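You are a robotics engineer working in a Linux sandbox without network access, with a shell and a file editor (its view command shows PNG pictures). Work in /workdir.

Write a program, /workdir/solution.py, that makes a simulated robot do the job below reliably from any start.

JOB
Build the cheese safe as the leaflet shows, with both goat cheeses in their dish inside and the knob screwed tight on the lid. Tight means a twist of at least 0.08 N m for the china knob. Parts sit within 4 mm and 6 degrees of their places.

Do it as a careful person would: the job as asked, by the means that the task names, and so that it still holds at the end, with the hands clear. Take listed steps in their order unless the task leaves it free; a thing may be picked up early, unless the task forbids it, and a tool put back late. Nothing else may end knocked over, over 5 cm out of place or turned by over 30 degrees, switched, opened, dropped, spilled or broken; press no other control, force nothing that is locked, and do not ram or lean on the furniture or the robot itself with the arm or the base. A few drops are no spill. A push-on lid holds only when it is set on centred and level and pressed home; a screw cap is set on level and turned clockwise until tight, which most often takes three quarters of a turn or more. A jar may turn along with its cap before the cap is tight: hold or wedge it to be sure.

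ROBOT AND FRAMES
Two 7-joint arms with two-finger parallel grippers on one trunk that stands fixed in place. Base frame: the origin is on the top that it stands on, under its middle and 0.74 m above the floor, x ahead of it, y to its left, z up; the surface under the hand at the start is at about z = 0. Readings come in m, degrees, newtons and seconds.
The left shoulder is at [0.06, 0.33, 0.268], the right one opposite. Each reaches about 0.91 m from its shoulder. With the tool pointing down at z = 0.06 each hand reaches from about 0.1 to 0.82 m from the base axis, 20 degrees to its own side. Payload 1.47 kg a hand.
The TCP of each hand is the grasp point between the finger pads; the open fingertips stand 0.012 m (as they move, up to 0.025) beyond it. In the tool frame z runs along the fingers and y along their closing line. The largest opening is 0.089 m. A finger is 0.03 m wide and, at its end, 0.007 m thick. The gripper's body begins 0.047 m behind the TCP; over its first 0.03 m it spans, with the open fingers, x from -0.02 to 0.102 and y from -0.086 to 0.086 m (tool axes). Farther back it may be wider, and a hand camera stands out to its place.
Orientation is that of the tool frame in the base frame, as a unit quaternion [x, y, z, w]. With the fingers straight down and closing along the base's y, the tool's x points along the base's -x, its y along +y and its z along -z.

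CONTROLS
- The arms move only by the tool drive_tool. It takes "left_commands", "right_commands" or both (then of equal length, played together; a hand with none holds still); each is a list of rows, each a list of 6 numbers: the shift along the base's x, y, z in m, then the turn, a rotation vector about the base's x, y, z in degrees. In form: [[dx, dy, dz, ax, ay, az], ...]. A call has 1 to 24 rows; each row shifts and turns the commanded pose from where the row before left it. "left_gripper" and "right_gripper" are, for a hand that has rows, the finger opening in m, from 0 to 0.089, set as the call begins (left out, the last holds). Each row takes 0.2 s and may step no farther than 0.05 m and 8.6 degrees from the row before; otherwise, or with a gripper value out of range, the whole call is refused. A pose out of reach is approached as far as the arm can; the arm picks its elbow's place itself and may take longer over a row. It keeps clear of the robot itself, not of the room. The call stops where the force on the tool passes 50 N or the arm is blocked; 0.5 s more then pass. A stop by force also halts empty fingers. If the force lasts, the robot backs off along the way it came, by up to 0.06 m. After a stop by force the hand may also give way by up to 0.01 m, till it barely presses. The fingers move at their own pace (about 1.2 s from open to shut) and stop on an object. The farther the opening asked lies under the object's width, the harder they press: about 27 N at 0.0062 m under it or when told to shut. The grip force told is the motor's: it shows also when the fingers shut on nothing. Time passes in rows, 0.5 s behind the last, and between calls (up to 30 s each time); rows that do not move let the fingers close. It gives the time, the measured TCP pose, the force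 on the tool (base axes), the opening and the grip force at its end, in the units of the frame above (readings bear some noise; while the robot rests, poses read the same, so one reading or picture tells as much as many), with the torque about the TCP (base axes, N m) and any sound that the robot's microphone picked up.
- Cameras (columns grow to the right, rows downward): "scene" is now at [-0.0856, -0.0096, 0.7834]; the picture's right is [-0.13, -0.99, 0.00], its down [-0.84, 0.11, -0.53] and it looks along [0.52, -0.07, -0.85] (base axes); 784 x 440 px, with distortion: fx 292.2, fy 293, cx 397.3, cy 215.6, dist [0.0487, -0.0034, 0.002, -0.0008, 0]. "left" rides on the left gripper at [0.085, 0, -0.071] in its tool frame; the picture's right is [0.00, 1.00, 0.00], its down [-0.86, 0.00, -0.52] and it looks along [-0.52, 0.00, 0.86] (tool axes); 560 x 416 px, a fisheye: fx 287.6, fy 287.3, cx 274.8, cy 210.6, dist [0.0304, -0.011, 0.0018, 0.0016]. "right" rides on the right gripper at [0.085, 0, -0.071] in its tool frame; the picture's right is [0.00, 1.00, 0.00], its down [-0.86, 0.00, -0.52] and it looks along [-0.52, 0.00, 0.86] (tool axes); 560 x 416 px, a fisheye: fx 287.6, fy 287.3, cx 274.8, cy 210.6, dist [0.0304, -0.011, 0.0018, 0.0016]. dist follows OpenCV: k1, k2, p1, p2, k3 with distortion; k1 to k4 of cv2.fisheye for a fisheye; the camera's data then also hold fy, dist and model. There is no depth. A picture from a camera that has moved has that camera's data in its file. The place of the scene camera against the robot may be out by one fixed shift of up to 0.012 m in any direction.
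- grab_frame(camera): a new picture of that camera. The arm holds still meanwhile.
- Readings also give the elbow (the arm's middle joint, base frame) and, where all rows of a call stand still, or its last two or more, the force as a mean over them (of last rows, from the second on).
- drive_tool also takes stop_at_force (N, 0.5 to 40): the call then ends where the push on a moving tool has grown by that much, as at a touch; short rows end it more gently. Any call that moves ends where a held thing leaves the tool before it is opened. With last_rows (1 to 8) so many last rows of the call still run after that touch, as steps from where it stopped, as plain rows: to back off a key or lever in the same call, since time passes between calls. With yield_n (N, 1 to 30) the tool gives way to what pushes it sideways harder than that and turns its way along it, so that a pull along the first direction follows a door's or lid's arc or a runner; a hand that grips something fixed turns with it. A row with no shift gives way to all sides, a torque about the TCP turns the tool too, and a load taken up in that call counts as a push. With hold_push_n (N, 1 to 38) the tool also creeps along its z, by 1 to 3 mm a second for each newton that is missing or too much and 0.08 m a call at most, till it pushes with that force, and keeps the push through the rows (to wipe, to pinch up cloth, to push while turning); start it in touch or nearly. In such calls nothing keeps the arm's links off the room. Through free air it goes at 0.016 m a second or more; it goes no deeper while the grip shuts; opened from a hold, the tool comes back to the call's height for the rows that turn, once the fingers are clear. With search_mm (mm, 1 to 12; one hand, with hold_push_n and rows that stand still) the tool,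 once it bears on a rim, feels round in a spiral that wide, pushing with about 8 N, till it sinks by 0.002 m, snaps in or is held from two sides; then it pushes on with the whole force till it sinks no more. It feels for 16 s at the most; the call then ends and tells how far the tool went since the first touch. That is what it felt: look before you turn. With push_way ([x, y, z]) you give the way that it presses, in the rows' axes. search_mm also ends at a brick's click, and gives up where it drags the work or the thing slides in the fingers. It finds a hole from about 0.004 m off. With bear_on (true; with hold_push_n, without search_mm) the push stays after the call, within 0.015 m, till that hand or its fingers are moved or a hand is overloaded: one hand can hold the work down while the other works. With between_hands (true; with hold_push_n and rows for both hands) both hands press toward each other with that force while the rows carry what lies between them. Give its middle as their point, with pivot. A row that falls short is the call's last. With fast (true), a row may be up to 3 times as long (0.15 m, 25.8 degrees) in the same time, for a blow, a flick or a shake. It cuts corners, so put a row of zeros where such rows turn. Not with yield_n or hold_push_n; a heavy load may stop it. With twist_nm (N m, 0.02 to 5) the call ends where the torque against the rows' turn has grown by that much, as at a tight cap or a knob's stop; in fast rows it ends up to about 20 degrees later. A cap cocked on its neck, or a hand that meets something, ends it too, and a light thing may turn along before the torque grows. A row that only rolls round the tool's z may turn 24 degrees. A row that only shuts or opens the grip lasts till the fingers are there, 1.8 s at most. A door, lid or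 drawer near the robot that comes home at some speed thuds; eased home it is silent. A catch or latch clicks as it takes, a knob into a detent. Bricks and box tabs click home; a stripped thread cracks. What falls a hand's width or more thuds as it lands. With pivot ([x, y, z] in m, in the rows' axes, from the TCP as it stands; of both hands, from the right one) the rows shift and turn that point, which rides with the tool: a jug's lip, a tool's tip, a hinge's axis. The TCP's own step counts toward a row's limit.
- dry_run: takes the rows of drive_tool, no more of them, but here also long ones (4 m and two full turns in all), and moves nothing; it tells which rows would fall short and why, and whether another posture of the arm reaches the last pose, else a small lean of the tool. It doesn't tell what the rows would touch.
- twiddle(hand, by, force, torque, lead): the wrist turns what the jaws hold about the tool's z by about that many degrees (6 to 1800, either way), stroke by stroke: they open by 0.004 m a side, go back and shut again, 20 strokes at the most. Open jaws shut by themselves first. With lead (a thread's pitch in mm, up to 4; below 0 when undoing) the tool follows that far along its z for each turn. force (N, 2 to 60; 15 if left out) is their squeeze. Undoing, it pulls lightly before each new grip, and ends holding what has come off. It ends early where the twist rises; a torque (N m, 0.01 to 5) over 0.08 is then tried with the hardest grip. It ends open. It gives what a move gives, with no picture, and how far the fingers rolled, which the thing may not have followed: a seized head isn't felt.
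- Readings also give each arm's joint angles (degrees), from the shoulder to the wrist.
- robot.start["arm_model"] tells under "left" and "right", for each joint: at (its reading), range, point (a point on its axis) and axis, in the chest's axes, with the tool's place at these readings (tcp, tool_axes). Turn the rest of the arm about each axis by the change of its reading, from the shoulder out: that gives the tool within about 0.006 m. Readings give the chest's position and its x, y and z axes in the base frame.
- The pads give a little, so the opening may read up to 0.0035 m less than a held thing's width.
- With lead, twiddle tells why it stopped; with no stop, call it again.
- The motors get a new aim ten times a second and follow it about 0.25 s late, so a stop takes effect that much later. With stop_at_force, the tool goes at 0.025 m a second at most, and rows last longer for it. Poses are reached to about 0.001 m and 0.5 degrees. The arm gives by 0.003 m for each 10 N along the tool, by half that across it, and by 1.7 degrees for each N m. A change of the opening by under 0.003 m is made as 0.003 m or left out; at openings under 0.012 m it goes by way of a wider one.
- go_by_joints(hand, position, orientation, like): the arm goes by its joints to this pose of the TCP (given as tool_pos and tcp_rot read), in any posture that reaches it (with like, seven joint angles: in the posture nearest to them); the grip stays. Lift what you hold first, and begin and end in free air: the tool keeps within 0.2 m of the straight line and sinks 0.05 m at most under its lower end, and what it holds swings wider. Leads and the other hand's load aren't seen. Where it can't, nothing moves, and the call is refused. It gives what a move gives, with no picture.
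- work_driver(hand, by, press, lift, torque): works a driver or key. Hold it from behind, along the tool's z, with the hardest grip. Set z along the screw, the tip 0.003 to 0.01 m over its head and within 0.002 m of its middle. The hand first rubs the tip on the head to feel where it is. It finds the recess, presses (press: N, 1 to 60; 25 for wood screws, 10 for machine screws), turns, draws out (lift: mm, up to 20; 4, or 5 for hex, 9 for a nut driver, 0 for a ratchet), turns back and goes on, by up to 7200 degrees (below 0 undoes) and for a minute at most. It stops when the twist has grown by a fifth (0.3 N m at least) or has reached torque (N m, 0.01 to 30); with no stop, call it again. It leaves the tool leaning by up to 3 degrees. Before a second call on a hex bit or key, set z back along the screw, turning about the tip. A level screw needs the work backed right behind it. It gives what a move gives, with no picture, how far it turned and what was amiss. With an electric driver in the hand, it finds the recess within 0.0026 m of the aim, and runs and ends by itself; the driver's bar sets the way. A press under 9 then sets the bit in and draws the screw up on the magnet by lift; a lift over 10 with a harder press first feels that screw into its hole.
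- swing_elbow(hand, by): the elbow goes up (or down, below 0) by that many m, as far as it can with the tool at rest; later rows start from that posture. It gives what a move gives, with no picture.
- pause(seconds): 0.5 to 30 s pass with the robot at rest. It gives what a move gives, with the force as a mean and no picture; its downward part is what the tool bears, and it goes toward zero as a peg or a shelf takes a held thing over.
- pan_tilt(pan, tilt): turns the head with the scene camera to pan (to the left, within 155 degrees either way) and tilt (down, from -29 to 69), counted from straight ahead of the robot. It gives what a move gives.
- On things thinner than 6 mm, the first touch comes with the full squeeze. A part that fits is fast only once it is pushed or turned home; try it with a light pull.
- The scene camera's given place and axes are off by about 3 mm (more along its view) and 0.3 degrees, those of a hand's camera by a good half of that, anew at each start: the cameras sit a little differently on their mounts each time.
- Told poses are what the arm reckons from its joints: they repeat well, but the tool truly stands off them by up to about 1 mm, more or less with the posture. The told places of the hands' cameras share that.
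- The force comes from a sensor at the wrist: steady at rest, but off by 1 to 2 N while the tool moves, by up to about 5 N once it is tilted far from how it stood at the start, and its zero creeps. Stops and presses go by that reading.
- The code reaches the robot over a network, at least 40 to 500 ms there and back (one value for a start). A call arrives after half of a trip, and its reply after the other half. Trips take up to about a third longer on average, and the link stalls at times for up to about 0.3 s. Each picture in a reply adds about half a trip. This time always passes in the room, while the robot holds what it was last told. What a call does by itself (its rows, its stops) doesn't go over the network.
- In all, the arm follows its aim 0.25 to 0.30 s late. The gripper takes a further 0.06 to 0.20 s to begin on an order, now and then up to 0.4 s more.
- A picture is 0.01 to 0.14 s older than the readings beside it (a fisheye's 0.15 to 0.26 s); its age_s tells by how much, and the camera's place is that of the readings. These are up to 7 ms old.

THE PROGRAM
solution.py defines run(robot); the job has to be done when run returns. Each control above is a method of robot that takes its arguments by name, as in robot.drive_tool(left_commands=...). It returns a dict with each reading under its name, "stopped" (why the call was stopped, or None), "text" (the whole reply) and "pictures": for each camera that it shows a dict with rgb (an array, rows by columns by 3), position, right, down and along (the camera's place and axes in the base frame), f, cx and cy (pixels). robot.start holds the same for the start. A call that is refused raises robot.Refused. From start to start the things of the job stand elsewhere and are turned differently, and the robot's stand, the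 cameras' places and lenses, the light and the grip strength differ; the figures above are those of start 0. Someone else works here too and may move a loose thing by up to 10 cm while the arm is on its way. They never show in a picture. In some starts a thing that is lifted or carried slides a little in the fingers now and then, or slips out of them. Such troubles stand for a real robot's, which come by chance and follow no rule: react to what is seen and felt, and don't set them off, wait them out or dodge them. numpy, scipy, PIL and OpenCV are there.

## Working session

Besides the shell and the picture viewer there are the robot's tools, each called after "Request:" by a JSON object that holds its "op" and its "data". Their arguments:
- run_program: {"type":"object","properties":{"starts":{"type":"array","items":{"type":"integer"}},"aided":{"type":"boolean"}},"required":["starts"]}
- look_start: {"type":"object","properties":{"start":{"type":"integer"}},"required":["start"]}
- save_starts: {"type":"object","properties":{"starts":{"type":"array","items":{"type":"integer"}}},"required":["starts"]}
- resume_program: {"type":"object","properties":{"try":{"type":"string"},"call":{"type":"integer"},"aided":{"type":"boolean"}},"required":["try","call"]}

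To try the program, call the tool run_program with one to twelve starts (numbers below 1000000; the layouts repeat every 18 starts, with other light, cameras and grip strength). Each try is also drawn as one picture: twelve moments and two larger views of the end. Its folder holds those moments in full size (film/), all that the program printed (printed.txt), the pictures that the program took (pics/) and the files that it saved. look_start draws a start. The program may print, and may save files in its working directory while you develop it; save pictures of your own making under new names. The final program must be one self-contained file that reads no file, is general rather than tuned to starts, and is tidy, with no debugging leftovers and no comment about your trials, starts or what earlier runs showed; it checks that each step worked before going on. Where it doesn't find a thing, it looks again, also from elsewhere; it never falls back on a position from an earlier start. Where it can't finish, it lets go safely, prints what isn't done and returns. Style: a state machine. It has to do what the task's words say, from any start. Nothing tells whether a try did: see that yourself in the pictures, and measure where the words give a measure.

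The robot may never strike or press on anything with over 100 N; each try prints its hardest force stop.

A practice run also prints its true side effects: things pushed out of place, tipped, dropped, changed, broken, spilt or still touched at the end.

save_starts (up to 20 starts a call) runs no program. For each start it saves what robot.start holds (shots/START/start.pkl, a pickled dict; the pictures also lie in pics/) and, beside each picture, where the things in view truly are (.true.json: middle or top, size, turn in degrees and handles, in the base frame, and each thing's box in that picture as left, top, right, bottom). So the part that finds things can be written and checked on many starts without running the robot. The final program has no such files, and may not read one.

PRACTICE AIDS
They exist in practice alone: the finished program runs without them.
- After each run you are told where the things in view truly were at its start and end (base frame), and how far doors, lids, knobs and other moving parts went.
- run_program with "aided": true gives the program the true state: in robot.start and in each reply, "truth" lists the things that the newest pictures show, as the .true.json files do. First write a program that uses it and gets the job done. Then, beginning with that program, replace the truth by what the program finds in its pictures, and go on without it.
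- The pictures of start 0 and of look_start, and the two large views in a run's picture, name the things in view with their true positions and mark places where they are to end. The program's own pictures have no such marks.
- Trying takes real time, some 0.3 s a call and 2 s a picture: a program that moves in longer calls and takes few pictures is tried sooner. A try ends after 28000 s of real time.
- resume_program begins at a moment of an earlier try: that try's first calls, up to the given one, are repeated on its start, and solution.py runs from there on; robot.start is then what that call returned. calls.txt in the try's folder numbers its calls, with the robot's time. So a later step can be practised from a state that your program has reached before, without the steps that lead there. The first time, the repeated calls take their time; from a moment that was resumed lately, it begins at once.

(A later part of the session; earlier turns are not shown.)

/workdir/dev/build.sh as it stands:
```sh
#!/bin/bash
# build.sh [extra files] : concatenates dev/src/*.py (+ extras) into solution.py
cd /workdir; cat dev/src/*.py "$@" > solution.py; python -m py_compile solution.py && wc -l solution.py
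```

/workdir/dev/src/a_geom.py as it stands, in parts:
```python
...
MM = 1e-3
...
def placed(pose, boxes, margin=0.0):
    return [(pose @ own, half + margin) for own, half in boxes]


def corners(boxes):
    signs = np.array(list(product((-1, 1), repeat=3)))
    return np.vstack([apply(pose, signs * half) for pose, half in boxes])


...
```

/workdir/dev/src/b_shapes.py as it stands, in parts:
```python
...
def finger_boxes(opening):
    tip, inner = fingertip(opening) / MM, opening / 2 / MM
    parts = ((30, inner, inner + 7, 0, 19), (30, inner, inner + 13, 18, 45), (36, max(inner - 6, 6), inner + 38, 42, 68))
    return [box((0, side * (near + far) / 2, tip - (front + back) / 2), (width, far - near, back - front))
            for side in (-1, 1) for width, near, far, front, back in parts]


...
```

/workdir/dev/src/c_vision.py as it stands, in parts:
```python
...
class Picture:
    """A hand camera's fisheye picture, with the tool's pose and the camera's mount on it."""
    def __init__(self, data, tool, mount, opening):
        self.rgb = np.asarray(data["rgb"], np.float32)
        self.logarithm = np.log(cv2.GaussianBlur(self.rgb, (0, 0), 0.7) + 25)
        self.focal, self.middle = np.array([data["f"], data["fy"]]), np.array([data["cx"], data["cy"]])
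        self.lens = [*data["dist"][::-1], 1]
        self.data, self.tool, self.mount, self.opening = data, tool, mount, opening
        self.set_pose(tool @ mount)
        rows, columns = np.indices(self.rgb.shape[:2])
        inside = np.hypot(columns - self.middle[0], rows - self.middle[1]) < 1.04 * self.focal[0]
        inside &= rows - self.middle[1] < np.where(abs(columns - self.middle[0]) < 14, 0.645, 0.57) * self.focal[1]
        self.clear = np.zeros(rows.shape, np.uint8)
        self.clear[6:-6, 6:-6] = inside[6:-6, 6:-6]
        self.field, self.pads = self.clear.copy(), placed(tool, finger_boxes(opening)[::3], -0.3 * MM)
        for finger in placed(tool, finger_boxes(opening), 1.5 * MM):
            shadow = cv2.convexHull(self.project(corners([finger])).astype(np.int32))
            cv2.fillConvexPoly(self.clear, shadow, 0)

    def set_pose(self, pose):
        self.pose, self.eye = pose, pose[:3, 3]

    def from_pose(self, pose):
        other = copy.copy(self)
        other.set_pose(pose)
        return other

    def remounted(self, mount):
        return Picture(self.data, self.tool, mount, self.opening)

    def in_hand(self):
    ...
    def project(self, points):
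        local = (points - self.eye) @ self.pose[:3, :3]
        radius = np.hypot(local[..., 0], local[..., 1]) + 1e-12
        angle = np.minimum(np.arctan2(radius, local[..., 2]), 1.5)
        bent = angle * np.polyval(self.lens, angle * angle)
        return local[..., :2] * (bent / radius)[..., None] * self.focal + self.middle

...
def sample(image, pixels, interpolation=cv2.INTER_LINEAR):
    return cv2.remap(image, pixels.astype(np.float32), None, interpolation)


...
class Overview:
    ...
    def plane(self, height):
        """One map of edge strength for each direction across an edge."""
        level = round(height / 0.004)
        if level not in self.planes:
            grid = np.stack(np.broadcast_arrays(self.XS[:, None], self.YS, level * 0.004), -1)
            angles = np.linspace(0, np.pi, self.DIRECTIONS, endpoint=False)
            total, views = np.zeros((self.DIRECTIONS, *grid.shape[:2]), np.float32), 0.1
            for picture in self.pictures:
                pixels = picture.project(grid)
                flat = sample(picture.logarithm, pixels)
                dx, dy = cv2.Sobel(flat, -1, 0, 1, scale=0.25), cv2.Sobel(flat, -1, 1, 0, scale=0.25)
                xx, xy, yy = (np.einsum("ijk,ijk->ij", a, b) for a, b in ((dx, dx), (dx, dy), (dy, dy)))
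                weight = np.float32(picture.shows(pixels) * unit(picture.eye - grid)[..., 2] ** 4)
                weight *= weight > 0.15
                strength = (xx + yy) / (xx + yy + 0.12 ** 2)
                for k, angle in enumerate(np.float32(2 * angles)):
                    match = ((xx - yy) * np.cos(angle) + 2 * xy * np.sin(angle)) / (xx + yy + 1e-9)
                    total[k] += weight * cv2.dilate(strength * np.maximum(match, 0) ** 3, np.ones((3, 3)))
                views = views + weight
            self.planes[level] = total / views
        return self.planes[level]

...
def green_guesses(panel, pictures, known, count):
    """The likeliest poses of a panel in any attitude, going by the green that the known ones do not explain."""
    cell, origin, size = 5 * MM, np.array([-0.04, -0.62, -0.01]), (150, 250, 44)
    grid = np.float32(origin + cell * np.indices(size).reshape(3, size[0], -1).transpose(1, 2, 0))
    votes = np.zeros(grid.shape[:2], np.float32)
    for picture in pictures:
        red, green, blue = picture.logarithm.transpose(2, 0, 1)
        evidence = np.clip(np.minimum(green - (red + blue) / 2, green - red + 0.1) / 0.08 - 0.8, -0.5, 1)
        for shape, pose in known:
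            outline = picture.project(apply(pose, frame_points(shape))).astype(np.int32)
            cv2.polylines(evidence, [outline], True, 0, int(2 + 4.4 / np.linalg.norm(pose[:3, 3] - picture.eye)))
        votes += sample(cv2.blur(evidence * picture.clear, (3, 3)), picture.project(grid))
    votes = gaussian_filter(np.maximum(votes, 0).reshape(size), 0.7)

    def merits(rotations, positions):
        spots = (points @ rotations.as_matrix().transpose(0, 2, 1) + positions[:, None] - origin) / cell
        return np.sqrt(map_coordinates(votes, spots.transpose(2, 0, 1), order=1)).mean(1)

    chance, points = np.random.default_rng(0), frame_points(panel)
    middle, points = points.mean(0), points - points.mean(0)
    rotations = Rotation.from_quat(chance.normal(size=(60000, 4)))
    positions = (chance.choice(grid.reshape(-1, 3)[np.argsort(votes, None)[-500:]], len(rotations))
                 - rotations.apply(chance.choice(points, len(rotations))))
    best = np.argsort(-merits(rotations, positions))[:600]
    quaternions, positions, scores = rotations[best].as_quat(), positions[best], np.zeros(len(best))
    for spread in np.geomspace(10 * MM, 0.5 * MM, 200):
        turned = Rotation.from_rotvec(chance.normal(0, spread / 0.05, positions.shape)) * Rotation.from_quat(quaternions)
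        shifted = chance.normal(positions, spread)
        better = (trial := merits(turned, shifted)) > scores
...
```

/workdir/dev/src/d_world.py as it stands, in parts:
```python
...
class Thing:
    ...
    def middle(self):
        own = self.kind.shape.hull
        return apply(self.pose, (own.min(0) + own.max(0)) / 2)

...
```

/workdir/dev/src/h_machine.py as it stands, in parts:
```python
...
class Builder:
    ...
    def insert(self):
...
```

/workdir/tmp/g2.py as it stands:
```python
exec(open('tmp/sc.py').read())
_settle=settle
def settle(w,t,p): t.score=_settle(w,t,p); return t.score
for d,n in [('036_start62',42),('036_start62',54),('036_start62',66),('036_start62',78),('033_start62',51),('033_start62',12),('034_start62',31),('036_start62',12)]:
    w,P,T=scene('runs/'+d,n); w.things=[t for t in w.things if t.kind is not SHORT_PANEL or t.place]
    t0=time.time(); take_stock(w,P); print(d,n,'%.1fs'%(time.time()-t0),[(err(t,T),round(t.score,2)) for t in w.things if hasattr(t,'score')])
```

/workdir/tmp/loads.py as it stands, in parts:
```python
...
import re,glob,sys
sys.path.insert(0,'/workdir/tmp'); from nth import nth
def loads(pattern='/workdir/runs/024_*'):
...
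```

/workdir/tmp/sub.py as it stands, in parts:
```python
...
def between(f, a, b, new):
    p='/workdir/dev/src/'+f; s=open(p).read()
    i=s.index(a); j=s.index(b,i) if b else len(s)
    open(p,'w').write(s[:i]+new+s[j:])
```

```bash
cd /workdir && dev/build.sh tmp/dbg.py tmp/drop.py; grep "JOB.*knob" runs/026_start64/log.txt | cut -c1-220
```

```text
2066 solution.py
JOB t=1344 c793 left knob [ 246.7 -181.6   15.5] tilt 180 -> place None [170. -70.  15.] pick [527.  -70.3  27.4 190.3   0.   60. ] put [411.4 -74.8  32.9 194.8   0.  -30. ]
JOB t=1506 c887 right knob [160.4 -65.1  15.3] tilt 77 -> place None [170. -70.   0.] pick [297.7  69.1  39.3 247.4 -29.1 -13.8] put [268.1  62.8  28.3 237.2   0.   60. ]
JOB t=1566 c922 right knob [169.9 -70.7  15.4] tilt 0 -> place 12 [444.3 -95.5 136.7] pick [281.7  67.   38.6 173.    0.    0. ] put [450.2  31.4 175.4 191.   -0.    0. ]
JOB t=1704 c999 right knob [232.1 -48.7  15.5] tilt 0 -> place 12 [443.7 -95.5 136.7] pick [329.8  58.5  38.7 181.5   0.    0. ] put [449.6  31.4 175.4 190.9   0.    0. ]
```

Request:
{"op": "run_program", "data": {"starts": [69,70,71,72,73,74,75,76,77,78,82,84], "aided": true}}

```text
start 69: the simulator could not run this start; take another

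start 70: the simulator could not run this start; take another

start 71: the simulator could not run this start; take another

start 72: the simulator could not run this start; take another

start 73: the simulator could not run this start; take another

start 74: the simulator could not run this start; take another

start 75: the simulator could not run this start; take another

start 76: the simulator could not run this start; take another

start 77: the simulator could not run this start; take another

start 78: the simulator could not run this start; take another

start 82: the simulator could not run this start; take another

start 84: the simulator could not run this start; take another
```

```bash
cd /workdir; ls -dt runs/* | head -5; ls runs/037* 2>/dev/null | head -20; df -h /workdir /tmp | tail -2; du -sh runs
```

```text
runs/037_start84
runs/037_start73
runs/037_start78
runs/037_start74
runs/037_start76
runs/037_start69:
log.txt
pics
printed.txt
solution.py

runs/037_start70:
log.txt
pics
printed.txt
solution.py

runs/037_start71:
log.txt
pics
printed.txt
solution.py

runs/037_start72:
log.txt
/dev/vda        252G  3.4G   78G   5% /
/dev/vda        252G  3.4G   78G   5% /
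2.0G	runs
```

```bash
cd /workdir && for d in runs/037_*; do echo "== $d $(ls $d/pics | wc -l) $(ls -la --time-style=full-iso $d/log.txt | cut -d' ' -f7 | cut -c1-8)"; tail -n2 $d/log.txt | cut -c1-200; tail -n3 $d/printed.txt | cut -c1-200; done
```

```text
== runs/037_start69 46 04:03:35
CAL right True [ 1.6  1.2 -4.3 -0.2  0.   0.2] [-0.23, 0.01, 0.16]
CAL left True [ 1.3  0.4 -3.7 -0.2  0.1 -0.1] [-0.19, 0.1, -0.07]
== runs/037_start70 46 04:03:31
CAL right True [-4.3 -0.3  2.4 -0.1 -0.1 -0.1] [-0.12, -0.07, -0.09]
CAL left True [-1.4  0.6 -3.   0.   0.2 -0.1] [0.04, 0.21, -0.06]
== runs/037_start71 46 04:03:17
CAL right True [-0.7  1.3 -0.2 -0.1  0.1  0.1] [-0.11, 0.13, 0.12]
CAL left True [-1.3 -0.   0.2 -0.  -0.   0.1] [-0.03, -0.0, 0.11]
== runs/037_start72 46 04:03:20
CAL right True [-3.4 -0.8 -1.1 -0.1  0.1 -0. ] [-0.12, 0.12, -0.04]
CAL left True [-0.1  1.6 -1.3  0.1  0.1 -0.4] [0.06, 0.08, -0.45]
== runs/037_start73 46 04:04:04
CAL right True [-2.1  0.4 -4.7  0.1  0.1 -0. ] [0.09, 0.08, -0.04]
CAL left True [ 3.1  0.4 -2.6 -0.1  0.3  0.2] [-0.11, 0.26, 0.19]
== runs/037_start74 46 04:04:04
CAL right True [-0.4 -0.  -4.3 -0.2 -0.  -0.1] [-0.21, -0.01, -0.09]
CAL left True [ 0.2 -0.9 -3.8 -0.1  0.1 -0.1] [-0.06, 0.12, -0.1]
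== runs/037_start75 46 04:03:32
CAL right True [-0.6 -1.1 -0.4 -0.2  0.   0.1] [-0.23, 0.02, 0.12]
CAL left True [-1.   0.1 -2.9 -0.2  0.3  0.1] [-0.23, 0.26, 0.13]
== runs/037_start76 46 04:03:53
CAL right True [-2.2  2.2  0.   0.1  0.3 -0.1] [0.13, 0.26, -0.09]
CAL left True [-0.5  0.7 -1.8  0.   0.1  0.1] [0.0, 0.08, 0.06]
== runs/037_start77 46 04:03:11
CAL right True [ 0.3 -0.2 -1.8 -0.3 -0.  -0.2] [-0.3, -0.03, -0.21]
CAL left True [-0.7  1.  -2.1  0.1 -0.  -0. ] [0.09, -0.0, -0.05]
== runs/037_start78 46 04:04:09
CAL right True [-1.9  0.1 -1.5 -0.2  0.   0. ] [-0.18, 0.05, 0.04]
CAL left True [-0.6 -0.7 -3.  -0.  -0.1 -0.1] [-0.03, -0.12, -0.06]
== runs/037_start82 46 04:03:14
CAL right True [-0.3  1.2 -6.3  0.1  0.2  0.2] [0.12, 0.24, 0.21]
CAL left True [-2.  -2.6  1.5 -0.1  0.   0.2] [-0.12, 0.03, 0.15]
== runs/037_start84 46 04:04:08
CAL right True [-0.2  1.6 -1.7  0.1 -0.1 -0.1] [0.11, -0.09, -0.09]
CAL left True [ 1.3  0.5 -3.4 -0.  -0.1  0. ] [-0.04, -0.09, 0.01]
```

```bash
cd /workdir && free -m; nproc; uptime; ps aux --sort=-rss | head -20 | cut -c1-200; dmesg 2>/dev/null | tail -20; ls -la --time-style=full-iso runs/037_start69 runs/037_start69/pics | head -12; cat /sys/fs/cgroup/memory.events /sys/fs/cgroup/memory.max /sys/fs/cgroup/memory.peak 2>/dev/null
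```

```text
               total        used        free      shared  buff/cache   available
Mem:            3984         312        3717          13         157        3672
Swap:              0           0           0
2
 04:18:43 up 12:29,  0 users,  load average: 5.80, 20.19, 15.33
USER       PID %CPU %MEM    VSZ   RSS TTY      STAT START   TIME COMMAND
root         1  0.3  0.3  66160 14160 ?        S<Ll Dec27   2:47 /process_api --firecracker-init --addr 0.0.0.0:2024 --max-ws-buffer-size 32768 --block-local-connections --log-vsock-port 5002 --contro
agent    28525  0.0  0.1   7112  4228 ?        R    04:18   0:00 ps aux --sort=-rss
agent      445  0.0  0.0   6076  3588 ?        Ss   Dec27   0:00 bash /dev/fd/3
agent    28527  0.0  0.0   7696  3352 ?        S    04:18   0:00 cut -c1-200
agent    28519  0.0  0.0   6076  3324 ?        S    04:18   0:00 bash /dev/fd/3
agent    28526  0.0  0.0   7696  3208 ?        S    04:18   0:00 head -20
agent    28520  0.0  0.0   5816  2900 ?        S    04:18   0:00 bash /dev/fd/3
root       444  0.0  0.0   5544  1072 ?        Sl   Dec27   0:07 line_io_tools/binary_backend --uid 1000 --gid 1000 --startup-timeout 60 --env {"AWS_CA_BUNDLE": "/etc/ssl/certs/ca-certificates.crt", "
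root         2  0.0  0.0      0     0 ?        S    Dec27   0:00 [kthreadd]
root         3  0.0  0.0      0     0 ?        S    Dec27   0:00 [pool_workqueue_release]
root         4  0.0  0.0      0     0 ?        I<   Dec27   0:00 [kworker/R-rcu_gp]
root         5  0.0  0.0      0     0 ?        I<   Dec27   0:00 [kworker/R-sync_wq]
root         6  0.0  0.0      0     0 ?        I<   Dec27   0:00 [kworker/R-kvfree_rcu_reclaim]
root         7  0.0  0.0      0     0 ?        I<   Dec27   0:00 [kworker/R-slub_flushwq]
root         8  0.0  0.0      0     0 ?        I<   Dec27   0:00 [kworker/R-netns]
root        10  0.0  0.0      0     0 ?        I<   Dec27   0:00 [kworker/0:0H-kblockd]
root        13  0.0  0.0      0     0 ?        I<   Dec27   0:00 [kworker/R-mm_percpu_wq]
root        14  0.0  0.0      0     0 ?        S    Dec27   0:00 [ksoftirqd/0]
runs/037_start69:
total 124
drwxr-xr-x  4 agent agent   4096 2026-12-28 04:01:14.244363197 +0000 .
drwxr-xr-x 82 agent agent   4096 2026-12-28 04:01:49.476364683 +0000 ..
drwxr-xr-x  2 agent agent   4096 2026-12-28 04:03:32.786128410 +0000 .link
-rw-r--r--  1 agent agent    232 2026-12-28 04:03:35.204369142 +0000 log.txt
drwxr-xr-x  2 agent agent   4096 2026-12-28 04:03:32.763053403 +0000 pics
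-rw-r--r--  1 agent agent      0 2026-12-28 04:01:13.419088167 +0000 printed.txt
-rw-r--r--  1 agent agent 103869 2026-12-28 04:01:12.827276744 +0000 solution.py

runs/037_start69/pics:
total 7796
```

```bash
cd /workdir && python - <<'E'
import sys; sys.path.insert(0,'/workdir/tmp'); from sub import *
between('c_vision.py','''        self.data, self.tool, self.mount, self.opening = data''','''    def set_pose(self, pose):''','''        rows, columns = np.indices(self.rgb.shape[:2])
        inside = np.hypot(columns - self.middle[0], rows - self.middle[1]) < 1.04 * self.focal[0]
        inside &= rows - self.middle[1] < np.where(abs(columns - self.middle[0]) < 14, 0.645, 0.57) * self.focal[1]
        self.field = np.pad(np.uint8(inside[6:-6, 6:-6]), 6)
        self.tool, self.opening, self.pads = tool, opening, placed(tool, finger_boxes(opening)[::3], -0.3 * MM)
        self.set_mount(mount)

    def set_mount(self, mount):
        """Notes where the camera sits, and which part of its field the fingers leave clear."""
        self.mount, self.clear = mount, self.field.copy()
        self.set_pose(self.tool @ mount)
        for finger in placed(self.tool, finger_boxes(self.opening), 1.5 * MM):
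            shadow = cv2.convexHull(self.project(corners([finger])).astype(np.int32))
            cv2.fillConvexPoly(self.clear, shadow, 0)

''')
sub('c_vision.py','''        return Picture(self.data, self.tool, mount, self.opening)
''','''        other = copy.copy(self)
        other.set_mount(mount)
        return other
''')
sub('c_vision.py','''            self.planes[level] = total / views
        return self.planes[level]''','''            self.planes[level] = np.float16(total / views)
        return np.float32(self.planes[level])''')
sub('c_vision.py','''    grid = np.float32(origin + cell * np.indices(size).reshape(3, size[0], -1).transpose(1, 2, 0))
''','''    grid = np.float32(origin) + cell * np.indices(size, np.float32).reshape(3, size[0], -1).transpose(1, 2, 0)
''')
sub('c_vision.py','''        votes += sample(cv2.blur(evidence * picture.clear, (3, 3)), picture.project(grid))
''','''        evidence = cv2.blur(evidence * picture.clear, (3, 3))
        votes += np.vstack([sample(evidence, picture.project(part)) for part in np.split(grid, 10)])
''')
sub('c_vision.py','size=(60000, 4)','size=(30000, 4)')
E
python tmp/mem.py; python tmp/g2.py
```

```text
start 10 peak 10
import 84 peak 84
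cal 195 peak 242
stock 192 peak 281
green 240 peak 286
036_start62 42 27.2s [('e1.0 t0/0', np.float64(0.5))]
036_start62 54 26.7s [('e1.0 t0/0', np.float64(0.54))]
036_start62 66 25.4s [('e0.9 t0/0', np.float64(0.56))]
036_start62 78 27.6s [('e1.0 t0/0', np.float64(0.52))]
033_start62 51 25.6s [('e1.3 t89/90', np.float64(0.71))]
033_start62 12 28.4s [('e0.6 t71/72', np.float64(0.6))]
034_start62 31 27.7s [('e0.3 t89/90', np.float64(0.59))]
036_start62 12 27.5s [('e0.9 t87/90', np.float64(0.62))]
```

```bash
cd /workdir; ls dev/src tmp | head -100; wc -l dev/src/*.py; free -m
```

```text
dev/src:
a_geom.py
b_shapes.py
c_vision.py
d_world.py
e_search.py
f_arm.py
g_plan.py
gz_fallen.py
h_machine.py

tmp:
a.png
a.txt
b.png
c.png
core1.py
d.png
d0.txt
d1.txt
dbg.py
dbg0.py
dr.sh
drop.py
drops0.pkl
drops1.pkl
e1.py
e2.py
e3.py
e4.py
e5.py
e6.py
ed.py
ed1.py
ed2.py
ed3.py
ed4.py
ed5.py
ed6.py
exp.py
f1.py
f2.py
f3.py
f4.py
g1.py
g2.py
g3.py
g4.py
g5.py
g6.py
loads.py
m.png
m0.png
m1.png
m12.png
m2.png
m3.png
mem.py
mk.py
mkresume.py
motion.py
mount18.pkl
nth.py
o0.txt
o1.txt
p1.py
p2.py
p3.py
p4.py
probe1.py
probe2.py
probe3.py
res.py
s1.py
sc.py
sub.py
t.py
t1.py
t2.py
t3.py
t4.py
t4_0.txt
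t4_1.txt
t5.py
t50.txt
t51.txt
t6.py
t7.py
t8.py
t9.py
v0.png
v1.png
v1.py
v2.py
x1.py
x2.py
x3.py
  144 dev/src/a_geom.py
  165 dev/src/b_shapes.py
  307 dev/src/c_vision.py
  220 dev/src/d_world.py
  142 dev/src/e_search.py
  130 dev/src/f_arm.py
  157 dev/src/g_plan.py
  154 dev/src/gz_fallen.py
  512 dev/src/h_machine.py
 1931 total
               total        used        free      shared  buff/cache   available
Mem:            3984         364        3512          13         334        3620
Swap:              0           0           0
```

```bash
cd /workdir; cat tmp/dbg.py; cat tmp/drop.py; cat dev/build.sh
```

```text
# ---- development logging
import functools
np.set_printoptions(suppress=True, linewidth=200, precision=1)
_HOOKS = []; _T = [0]; _N = [0]; _C = [0]; _B = [None]
_F = open('log.txt', 'w')
_print = print
def log(*a): _print(*a, file=_F, flush=True)
def print(*a):
    log('>> t=%.0f c%d' % (_T[0], _C[0]), *a)
    s = ' '.join(map(str, a))
    if 'is in place' not in s: _print('t=%.0f' % _T[0], s[:90])
def _wrap(cls, name, after):
    f = getattr(cls, name)
    @functools.wraps(f)
    def g(self, *a, **k):
        r = f(self, *a, **k); after(self, r, *a, **k); return r
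    setattr(cls, name, g)
def _mm(d): return np.r_[d[:3] * 1000, d[3:]]
_S = np.array([1000, 1, 1000, 1, 1, 1])
def _call(self, r, control, **k):
    _T[0] = r['time']; self.force = np.array(r[self.side + '_force']); self.joints = r[self.side + '_joint angles']
    snd = [l[:200] for l in r['text'].split('\n') if 'heard' in l or 'out of reach' in l]
    if r['stopped'] or snd: log('   !', r['time'], (r['stopped'] or '')[:75], snd, self.pose[:3, 3] * 1000)
    if 'lead' in k: log('   twiddle', [l for l in r['text'].split('\n') if not l.startswith(('left_', 'right_', 'chest', 'head'))], self.pose[:3, 3] * 1000)
_wrap(Arm, 'call', _call)
import pickle
_STATES = {}
def _look(self, r):
    _N[0] += 1; b = _B[0]
    if b: _STATES[_N[0]] = (self.side, self.mount, self.width, [(t.kind.name, t.pose, t.place) for t in b.world.things], b.job and (b.job.thing.kind.name, b.job.thing.pose, b.job.grip, b.job.goal))
_wrap(Arm, 'look', _look)
def _grip(self, r, opening):
    if self.squeeze > 0.5 or opening < 50 and opening not in (24, 38, 48): log('   grip %.1f -> w %.1f F %.1f' % (opening, self.width * 1000, self.squeeze))
_wrap(Arm, 'grip', _grip)
def _follow(self, r, poses, *a, **k):
    j = _B[0] and _B[0].job
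    if j and j.deed and k.get('guard'): log('   follow', r, self.pose[:3, 3] * 1000, 'F', self.force)
_wrap(Arm, 'follow', _follow)
_measure = measure; _M = []
def measure(*a, **k):
    _M.append(_measure(*a, **k)); del _M[:-6]; return _M[-1]
def _see(self, thing, picture, least, _f=Builder.see):
    before = thing.pose; _M.clear(); r = _f(self, thing, picture, least); p = thing.pose
    log('   see %s #%d' % (thing.kind.name, _N[0]), *['%.2f' % (-1 if m[1] is None else m[1]) for m in _M], _mm(difference(before, p)), 'tilt %.1f' % tilt(p))
    return r
Builder.see = _see
def _load(self, picture, _f=Builder.see_load):
    g = self.job.grip; _f(self, picture); j = self.job
    log('   load #%d %.2f' % (_N[0], agreement(j.thing.kind.shape, j.thing.pose, [picture.in_hand()], picture.pads, [UP]) or -1), _mm(difference(inverse(g), inverse(j.grip))), 'w %.1f F %.1f' % (j.arm.width * 1000, j.arm.squeeze))
Builder.see_load = _load
def _feel(self, r, distance, limit):
    b = _B[0]; j = b.job
    if j.deed: return log('   feel', self.pose[:3, 3] * 1000, 'F', self.force, 'lim %.1f' % limit)
    d = _mm(difference(np.eye(4), inverse(j.goal) @ self.pose @ inverse(j.grip)))
    log('   feel r%d' % j.rounds, 'touch' if self.lift > limit else 'free', d, 'tool', self.pose[:3, :2].T @ j.goal[:3, :3] @ d[:3], 'F', self.force, 'lim %.1f' % limit, 't', _T[0])
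_wrap(Arm, 'feel', _feel)
def _choose(self, r):
    j = self.job
    if r is State.APPROACH:
        log('JOB t=%.0f c%d' % (_T[0], _C[0]), j.arm.side, j.thing.kind.name, j.thing.middle() * 1000, 'tilt %.0f' % tilt(j.thing.pose), j.deed or '', 'way %d open %d pen %.1f' % (len(j.way), j.opening, j.penalty), 'pick', j.arm.polar(j.way[0]) * _S,
            *(('end', j.way[-1][:3, 3] * 1000) if j.goal is None else ('-> place', j.place, j.goal[:3, 3] * 1000, 'tilt %.0f' % tilt(j.goal), 'put', j.arm.polar(j.goal @ j.grip) * _S)))
_wrap(Builder, 'choose', _choose)
def _survey(self, r):
    log('SURVEY t=%.0f c%d #%d' % (_T[0], _C[0], _N[0]), '; '.join('%s %s t%d s%d' % (t.kind.name[:5], (t.middle() * 1000).round().astype(int), tilt(t.pose), 100 * getattr(t, 'score', 0)) for t in self.world.things if t.place is None), 'placed', sorted(t.place for t in self.world.things if t.place is not None), [k.name for k in self.world.missing()])
    import pickle; pickle.dump(({a.side: a.mount for a in self.arms}, [(t.kind.name, t.pose, t.place) for t in self.world.things], self.world.leaflet, self.world.far_side, [t.holders for t in self.world.things]), open('world%d.pkl' % _N[0], 'wb'))
_wrap(Builder, 'survey', _survey)
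def _home(self, picture, _f=Builder.see_knob_home):
    try: _f(self, picture)
    finally:
        w = self.world; log('   knob sunk %.1f' % ((self.job.goal[2, 3] - self.job.thing.pose[2, 3]) * 1000), 'lid vs base', _mm(difference(LID.likeness(w.all(BASE)[0].pose @ PLACES[11].pose, w.at(11).pose), w.at(11).pose)))
Builder.see_knob_home = _home
def _stages(world, job, _f=stages):
    r = _f(world, job)
    if len(r) == 3: log('   stages', _mm(difference(np.eye(4), r[0].lean)), _mm(difference(np.eye(4), r[1].lean)))
    return r
stages = _stages
def _reaches(self, r, poses):
    if not r: log('   unreachable', self.side, len(poses), self.polar(poses[-1]) * _S, _LAST[0][22:120])
_wrap(Arm, 'reaches', _reaches)
def _cal(self, r, arm, pictures): log('CAL', arm.side, arm.calibrated, _mm(difference(arm.told_mount, arm.mount)), difference(arm.told_mount, arm.mount)[3:].round(2).tolist())
_wrap(Builder, 'calibrate', _cal)
def _unwind(self, r, pose):
    if pose[2, 3] < 0.349 or pose[2, 3] > 0.351: log('   unwind', self.side, self.polar(pose) * _S)
_wrap(Arm, 'unwind', _unwind)
_settle = settle
def settle(w, t, p): t.score = _settle(w, t, p); return t.score
_LAST = ['']; _CAP = [3600]; _TRUTH = {}
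class _Robot:
    def __init__(self, robot): self._r = robot; self.Refused = robot.Refused; self.start = robot.start
    def __getattr__(self, name):
        def f(**k):
            _C[0] += 1
            if _T[0] > _CAP[0]: raise SystemExit
            try: r = getattr(self._r, name)(**k)
            except self.Refused as e: _LAST[0] = 'refused %s' % e; raise
            _LAST[0] = r['text']
            if name == 'grab_frame' and r.get('truth'): _TRUTH[_N[0] + 1] = r['truth']
            return r
        return f
def run(robot):
    _B[0] = Builder(_Robot(robot))
    for hook in _HOOKS: hook(_B[0], robot)
    try: _B[0].run()
    except SystemExit: print('TIME CAP')
    finally: pickle.dump(_STATES, open('states.pkl', 'wb')); pickle.dump(_TRUTH, open('truth.pkl', 'wb'))

# ---- practice harness: lets parts go on the way, to try the recovery
def _harness(b, robot):
    rng = np.random.default_rng(int(abs(sum(robot.start['left_joint angles'])) * 10)); _CAP[0] = _HCAP
    plan = _HPLAN(rng); skipped = set(); w = b.world; b.MOST_TROUBLES = 40; b.MOST_JOBS = 70
    log('PLAN', [(k.name, v) for k, v in plan.items()])
    carry, survey, count = b.carry, b.survey, {}
    def dropping():
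        j, a = b.job, b.job.arm; k = j.thing.kind
        if j.place is not None:
            count[k] = count.get(k, -1) + 1
            if count[k] in plan.get(k, ()):
                path = route(a, a.aim, b.tool_at(j.depth + 25), j.boxes(), w.obstacles(j.thing)); rows = []
                for s, e in zip([a.aim, *path], path):
                    d, t = apart(s, e); c = int(np.ceil(max(d / .025, t / 8.4) - 1e-3)); rows += [difference(s, e) / max(c, 1)] * c
                n = int(len(rows) * rng.random() ** 1.3)
                if n: a.drive(rows[:n])
                print('DROP', k.name, n, 'of', len(rows), (a.pose[:3, 3] * 1000).round())
                with suppress(Slipped): a.drive((rows[n:n + 3] + [a.STILL] * 3), k.width + 20)
                raise Trouble('practice drop')
        return carry()
    def surveying():
        if b.idle_surveys >= 2 and w.open_places() and PLACES[w.open_places()[0]].kind in (*PANELS, CHEESE):
            k = PLACES[w.open_places()[0]].kind; skipped.update(w.open_places(k)); print('SKIP', k.name); b.idle_surveys = 0; return State.CHOOSE
        if b.idle_surveys >= 2: return State.FINISH
        return survey()
    f = World.open_places
    World.open_places = lambda self, *kinds: [p for p in f(self, *kinds) if p not in skipped]
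    b.carry, b.survey = dropping, surveying
_HOOKS.append(_harness)
_HCAP = 3700
def _HPLAN(rng):
    plan = {POST: (int(rng.integers(4)),), LONG_PANEL: (1,), SHORT_PANEL: (1,)}
    for k in ((CHEESE, LID), (KNOB,), (LID,), (DISH, KNOB), (CHEESE, KNOB))[rng.integers(5)]: plan[k] = (int(k is CHEESE),)
    return plan
#!/bin/bash
# build.sh [extra files] : concatenates dev/src/*.py (+ extras) into solution.py
cd /workdir; cat dev/src/*.py "$@" > solution.py; python -m py_compile solution.py && wc -l solution.py
```

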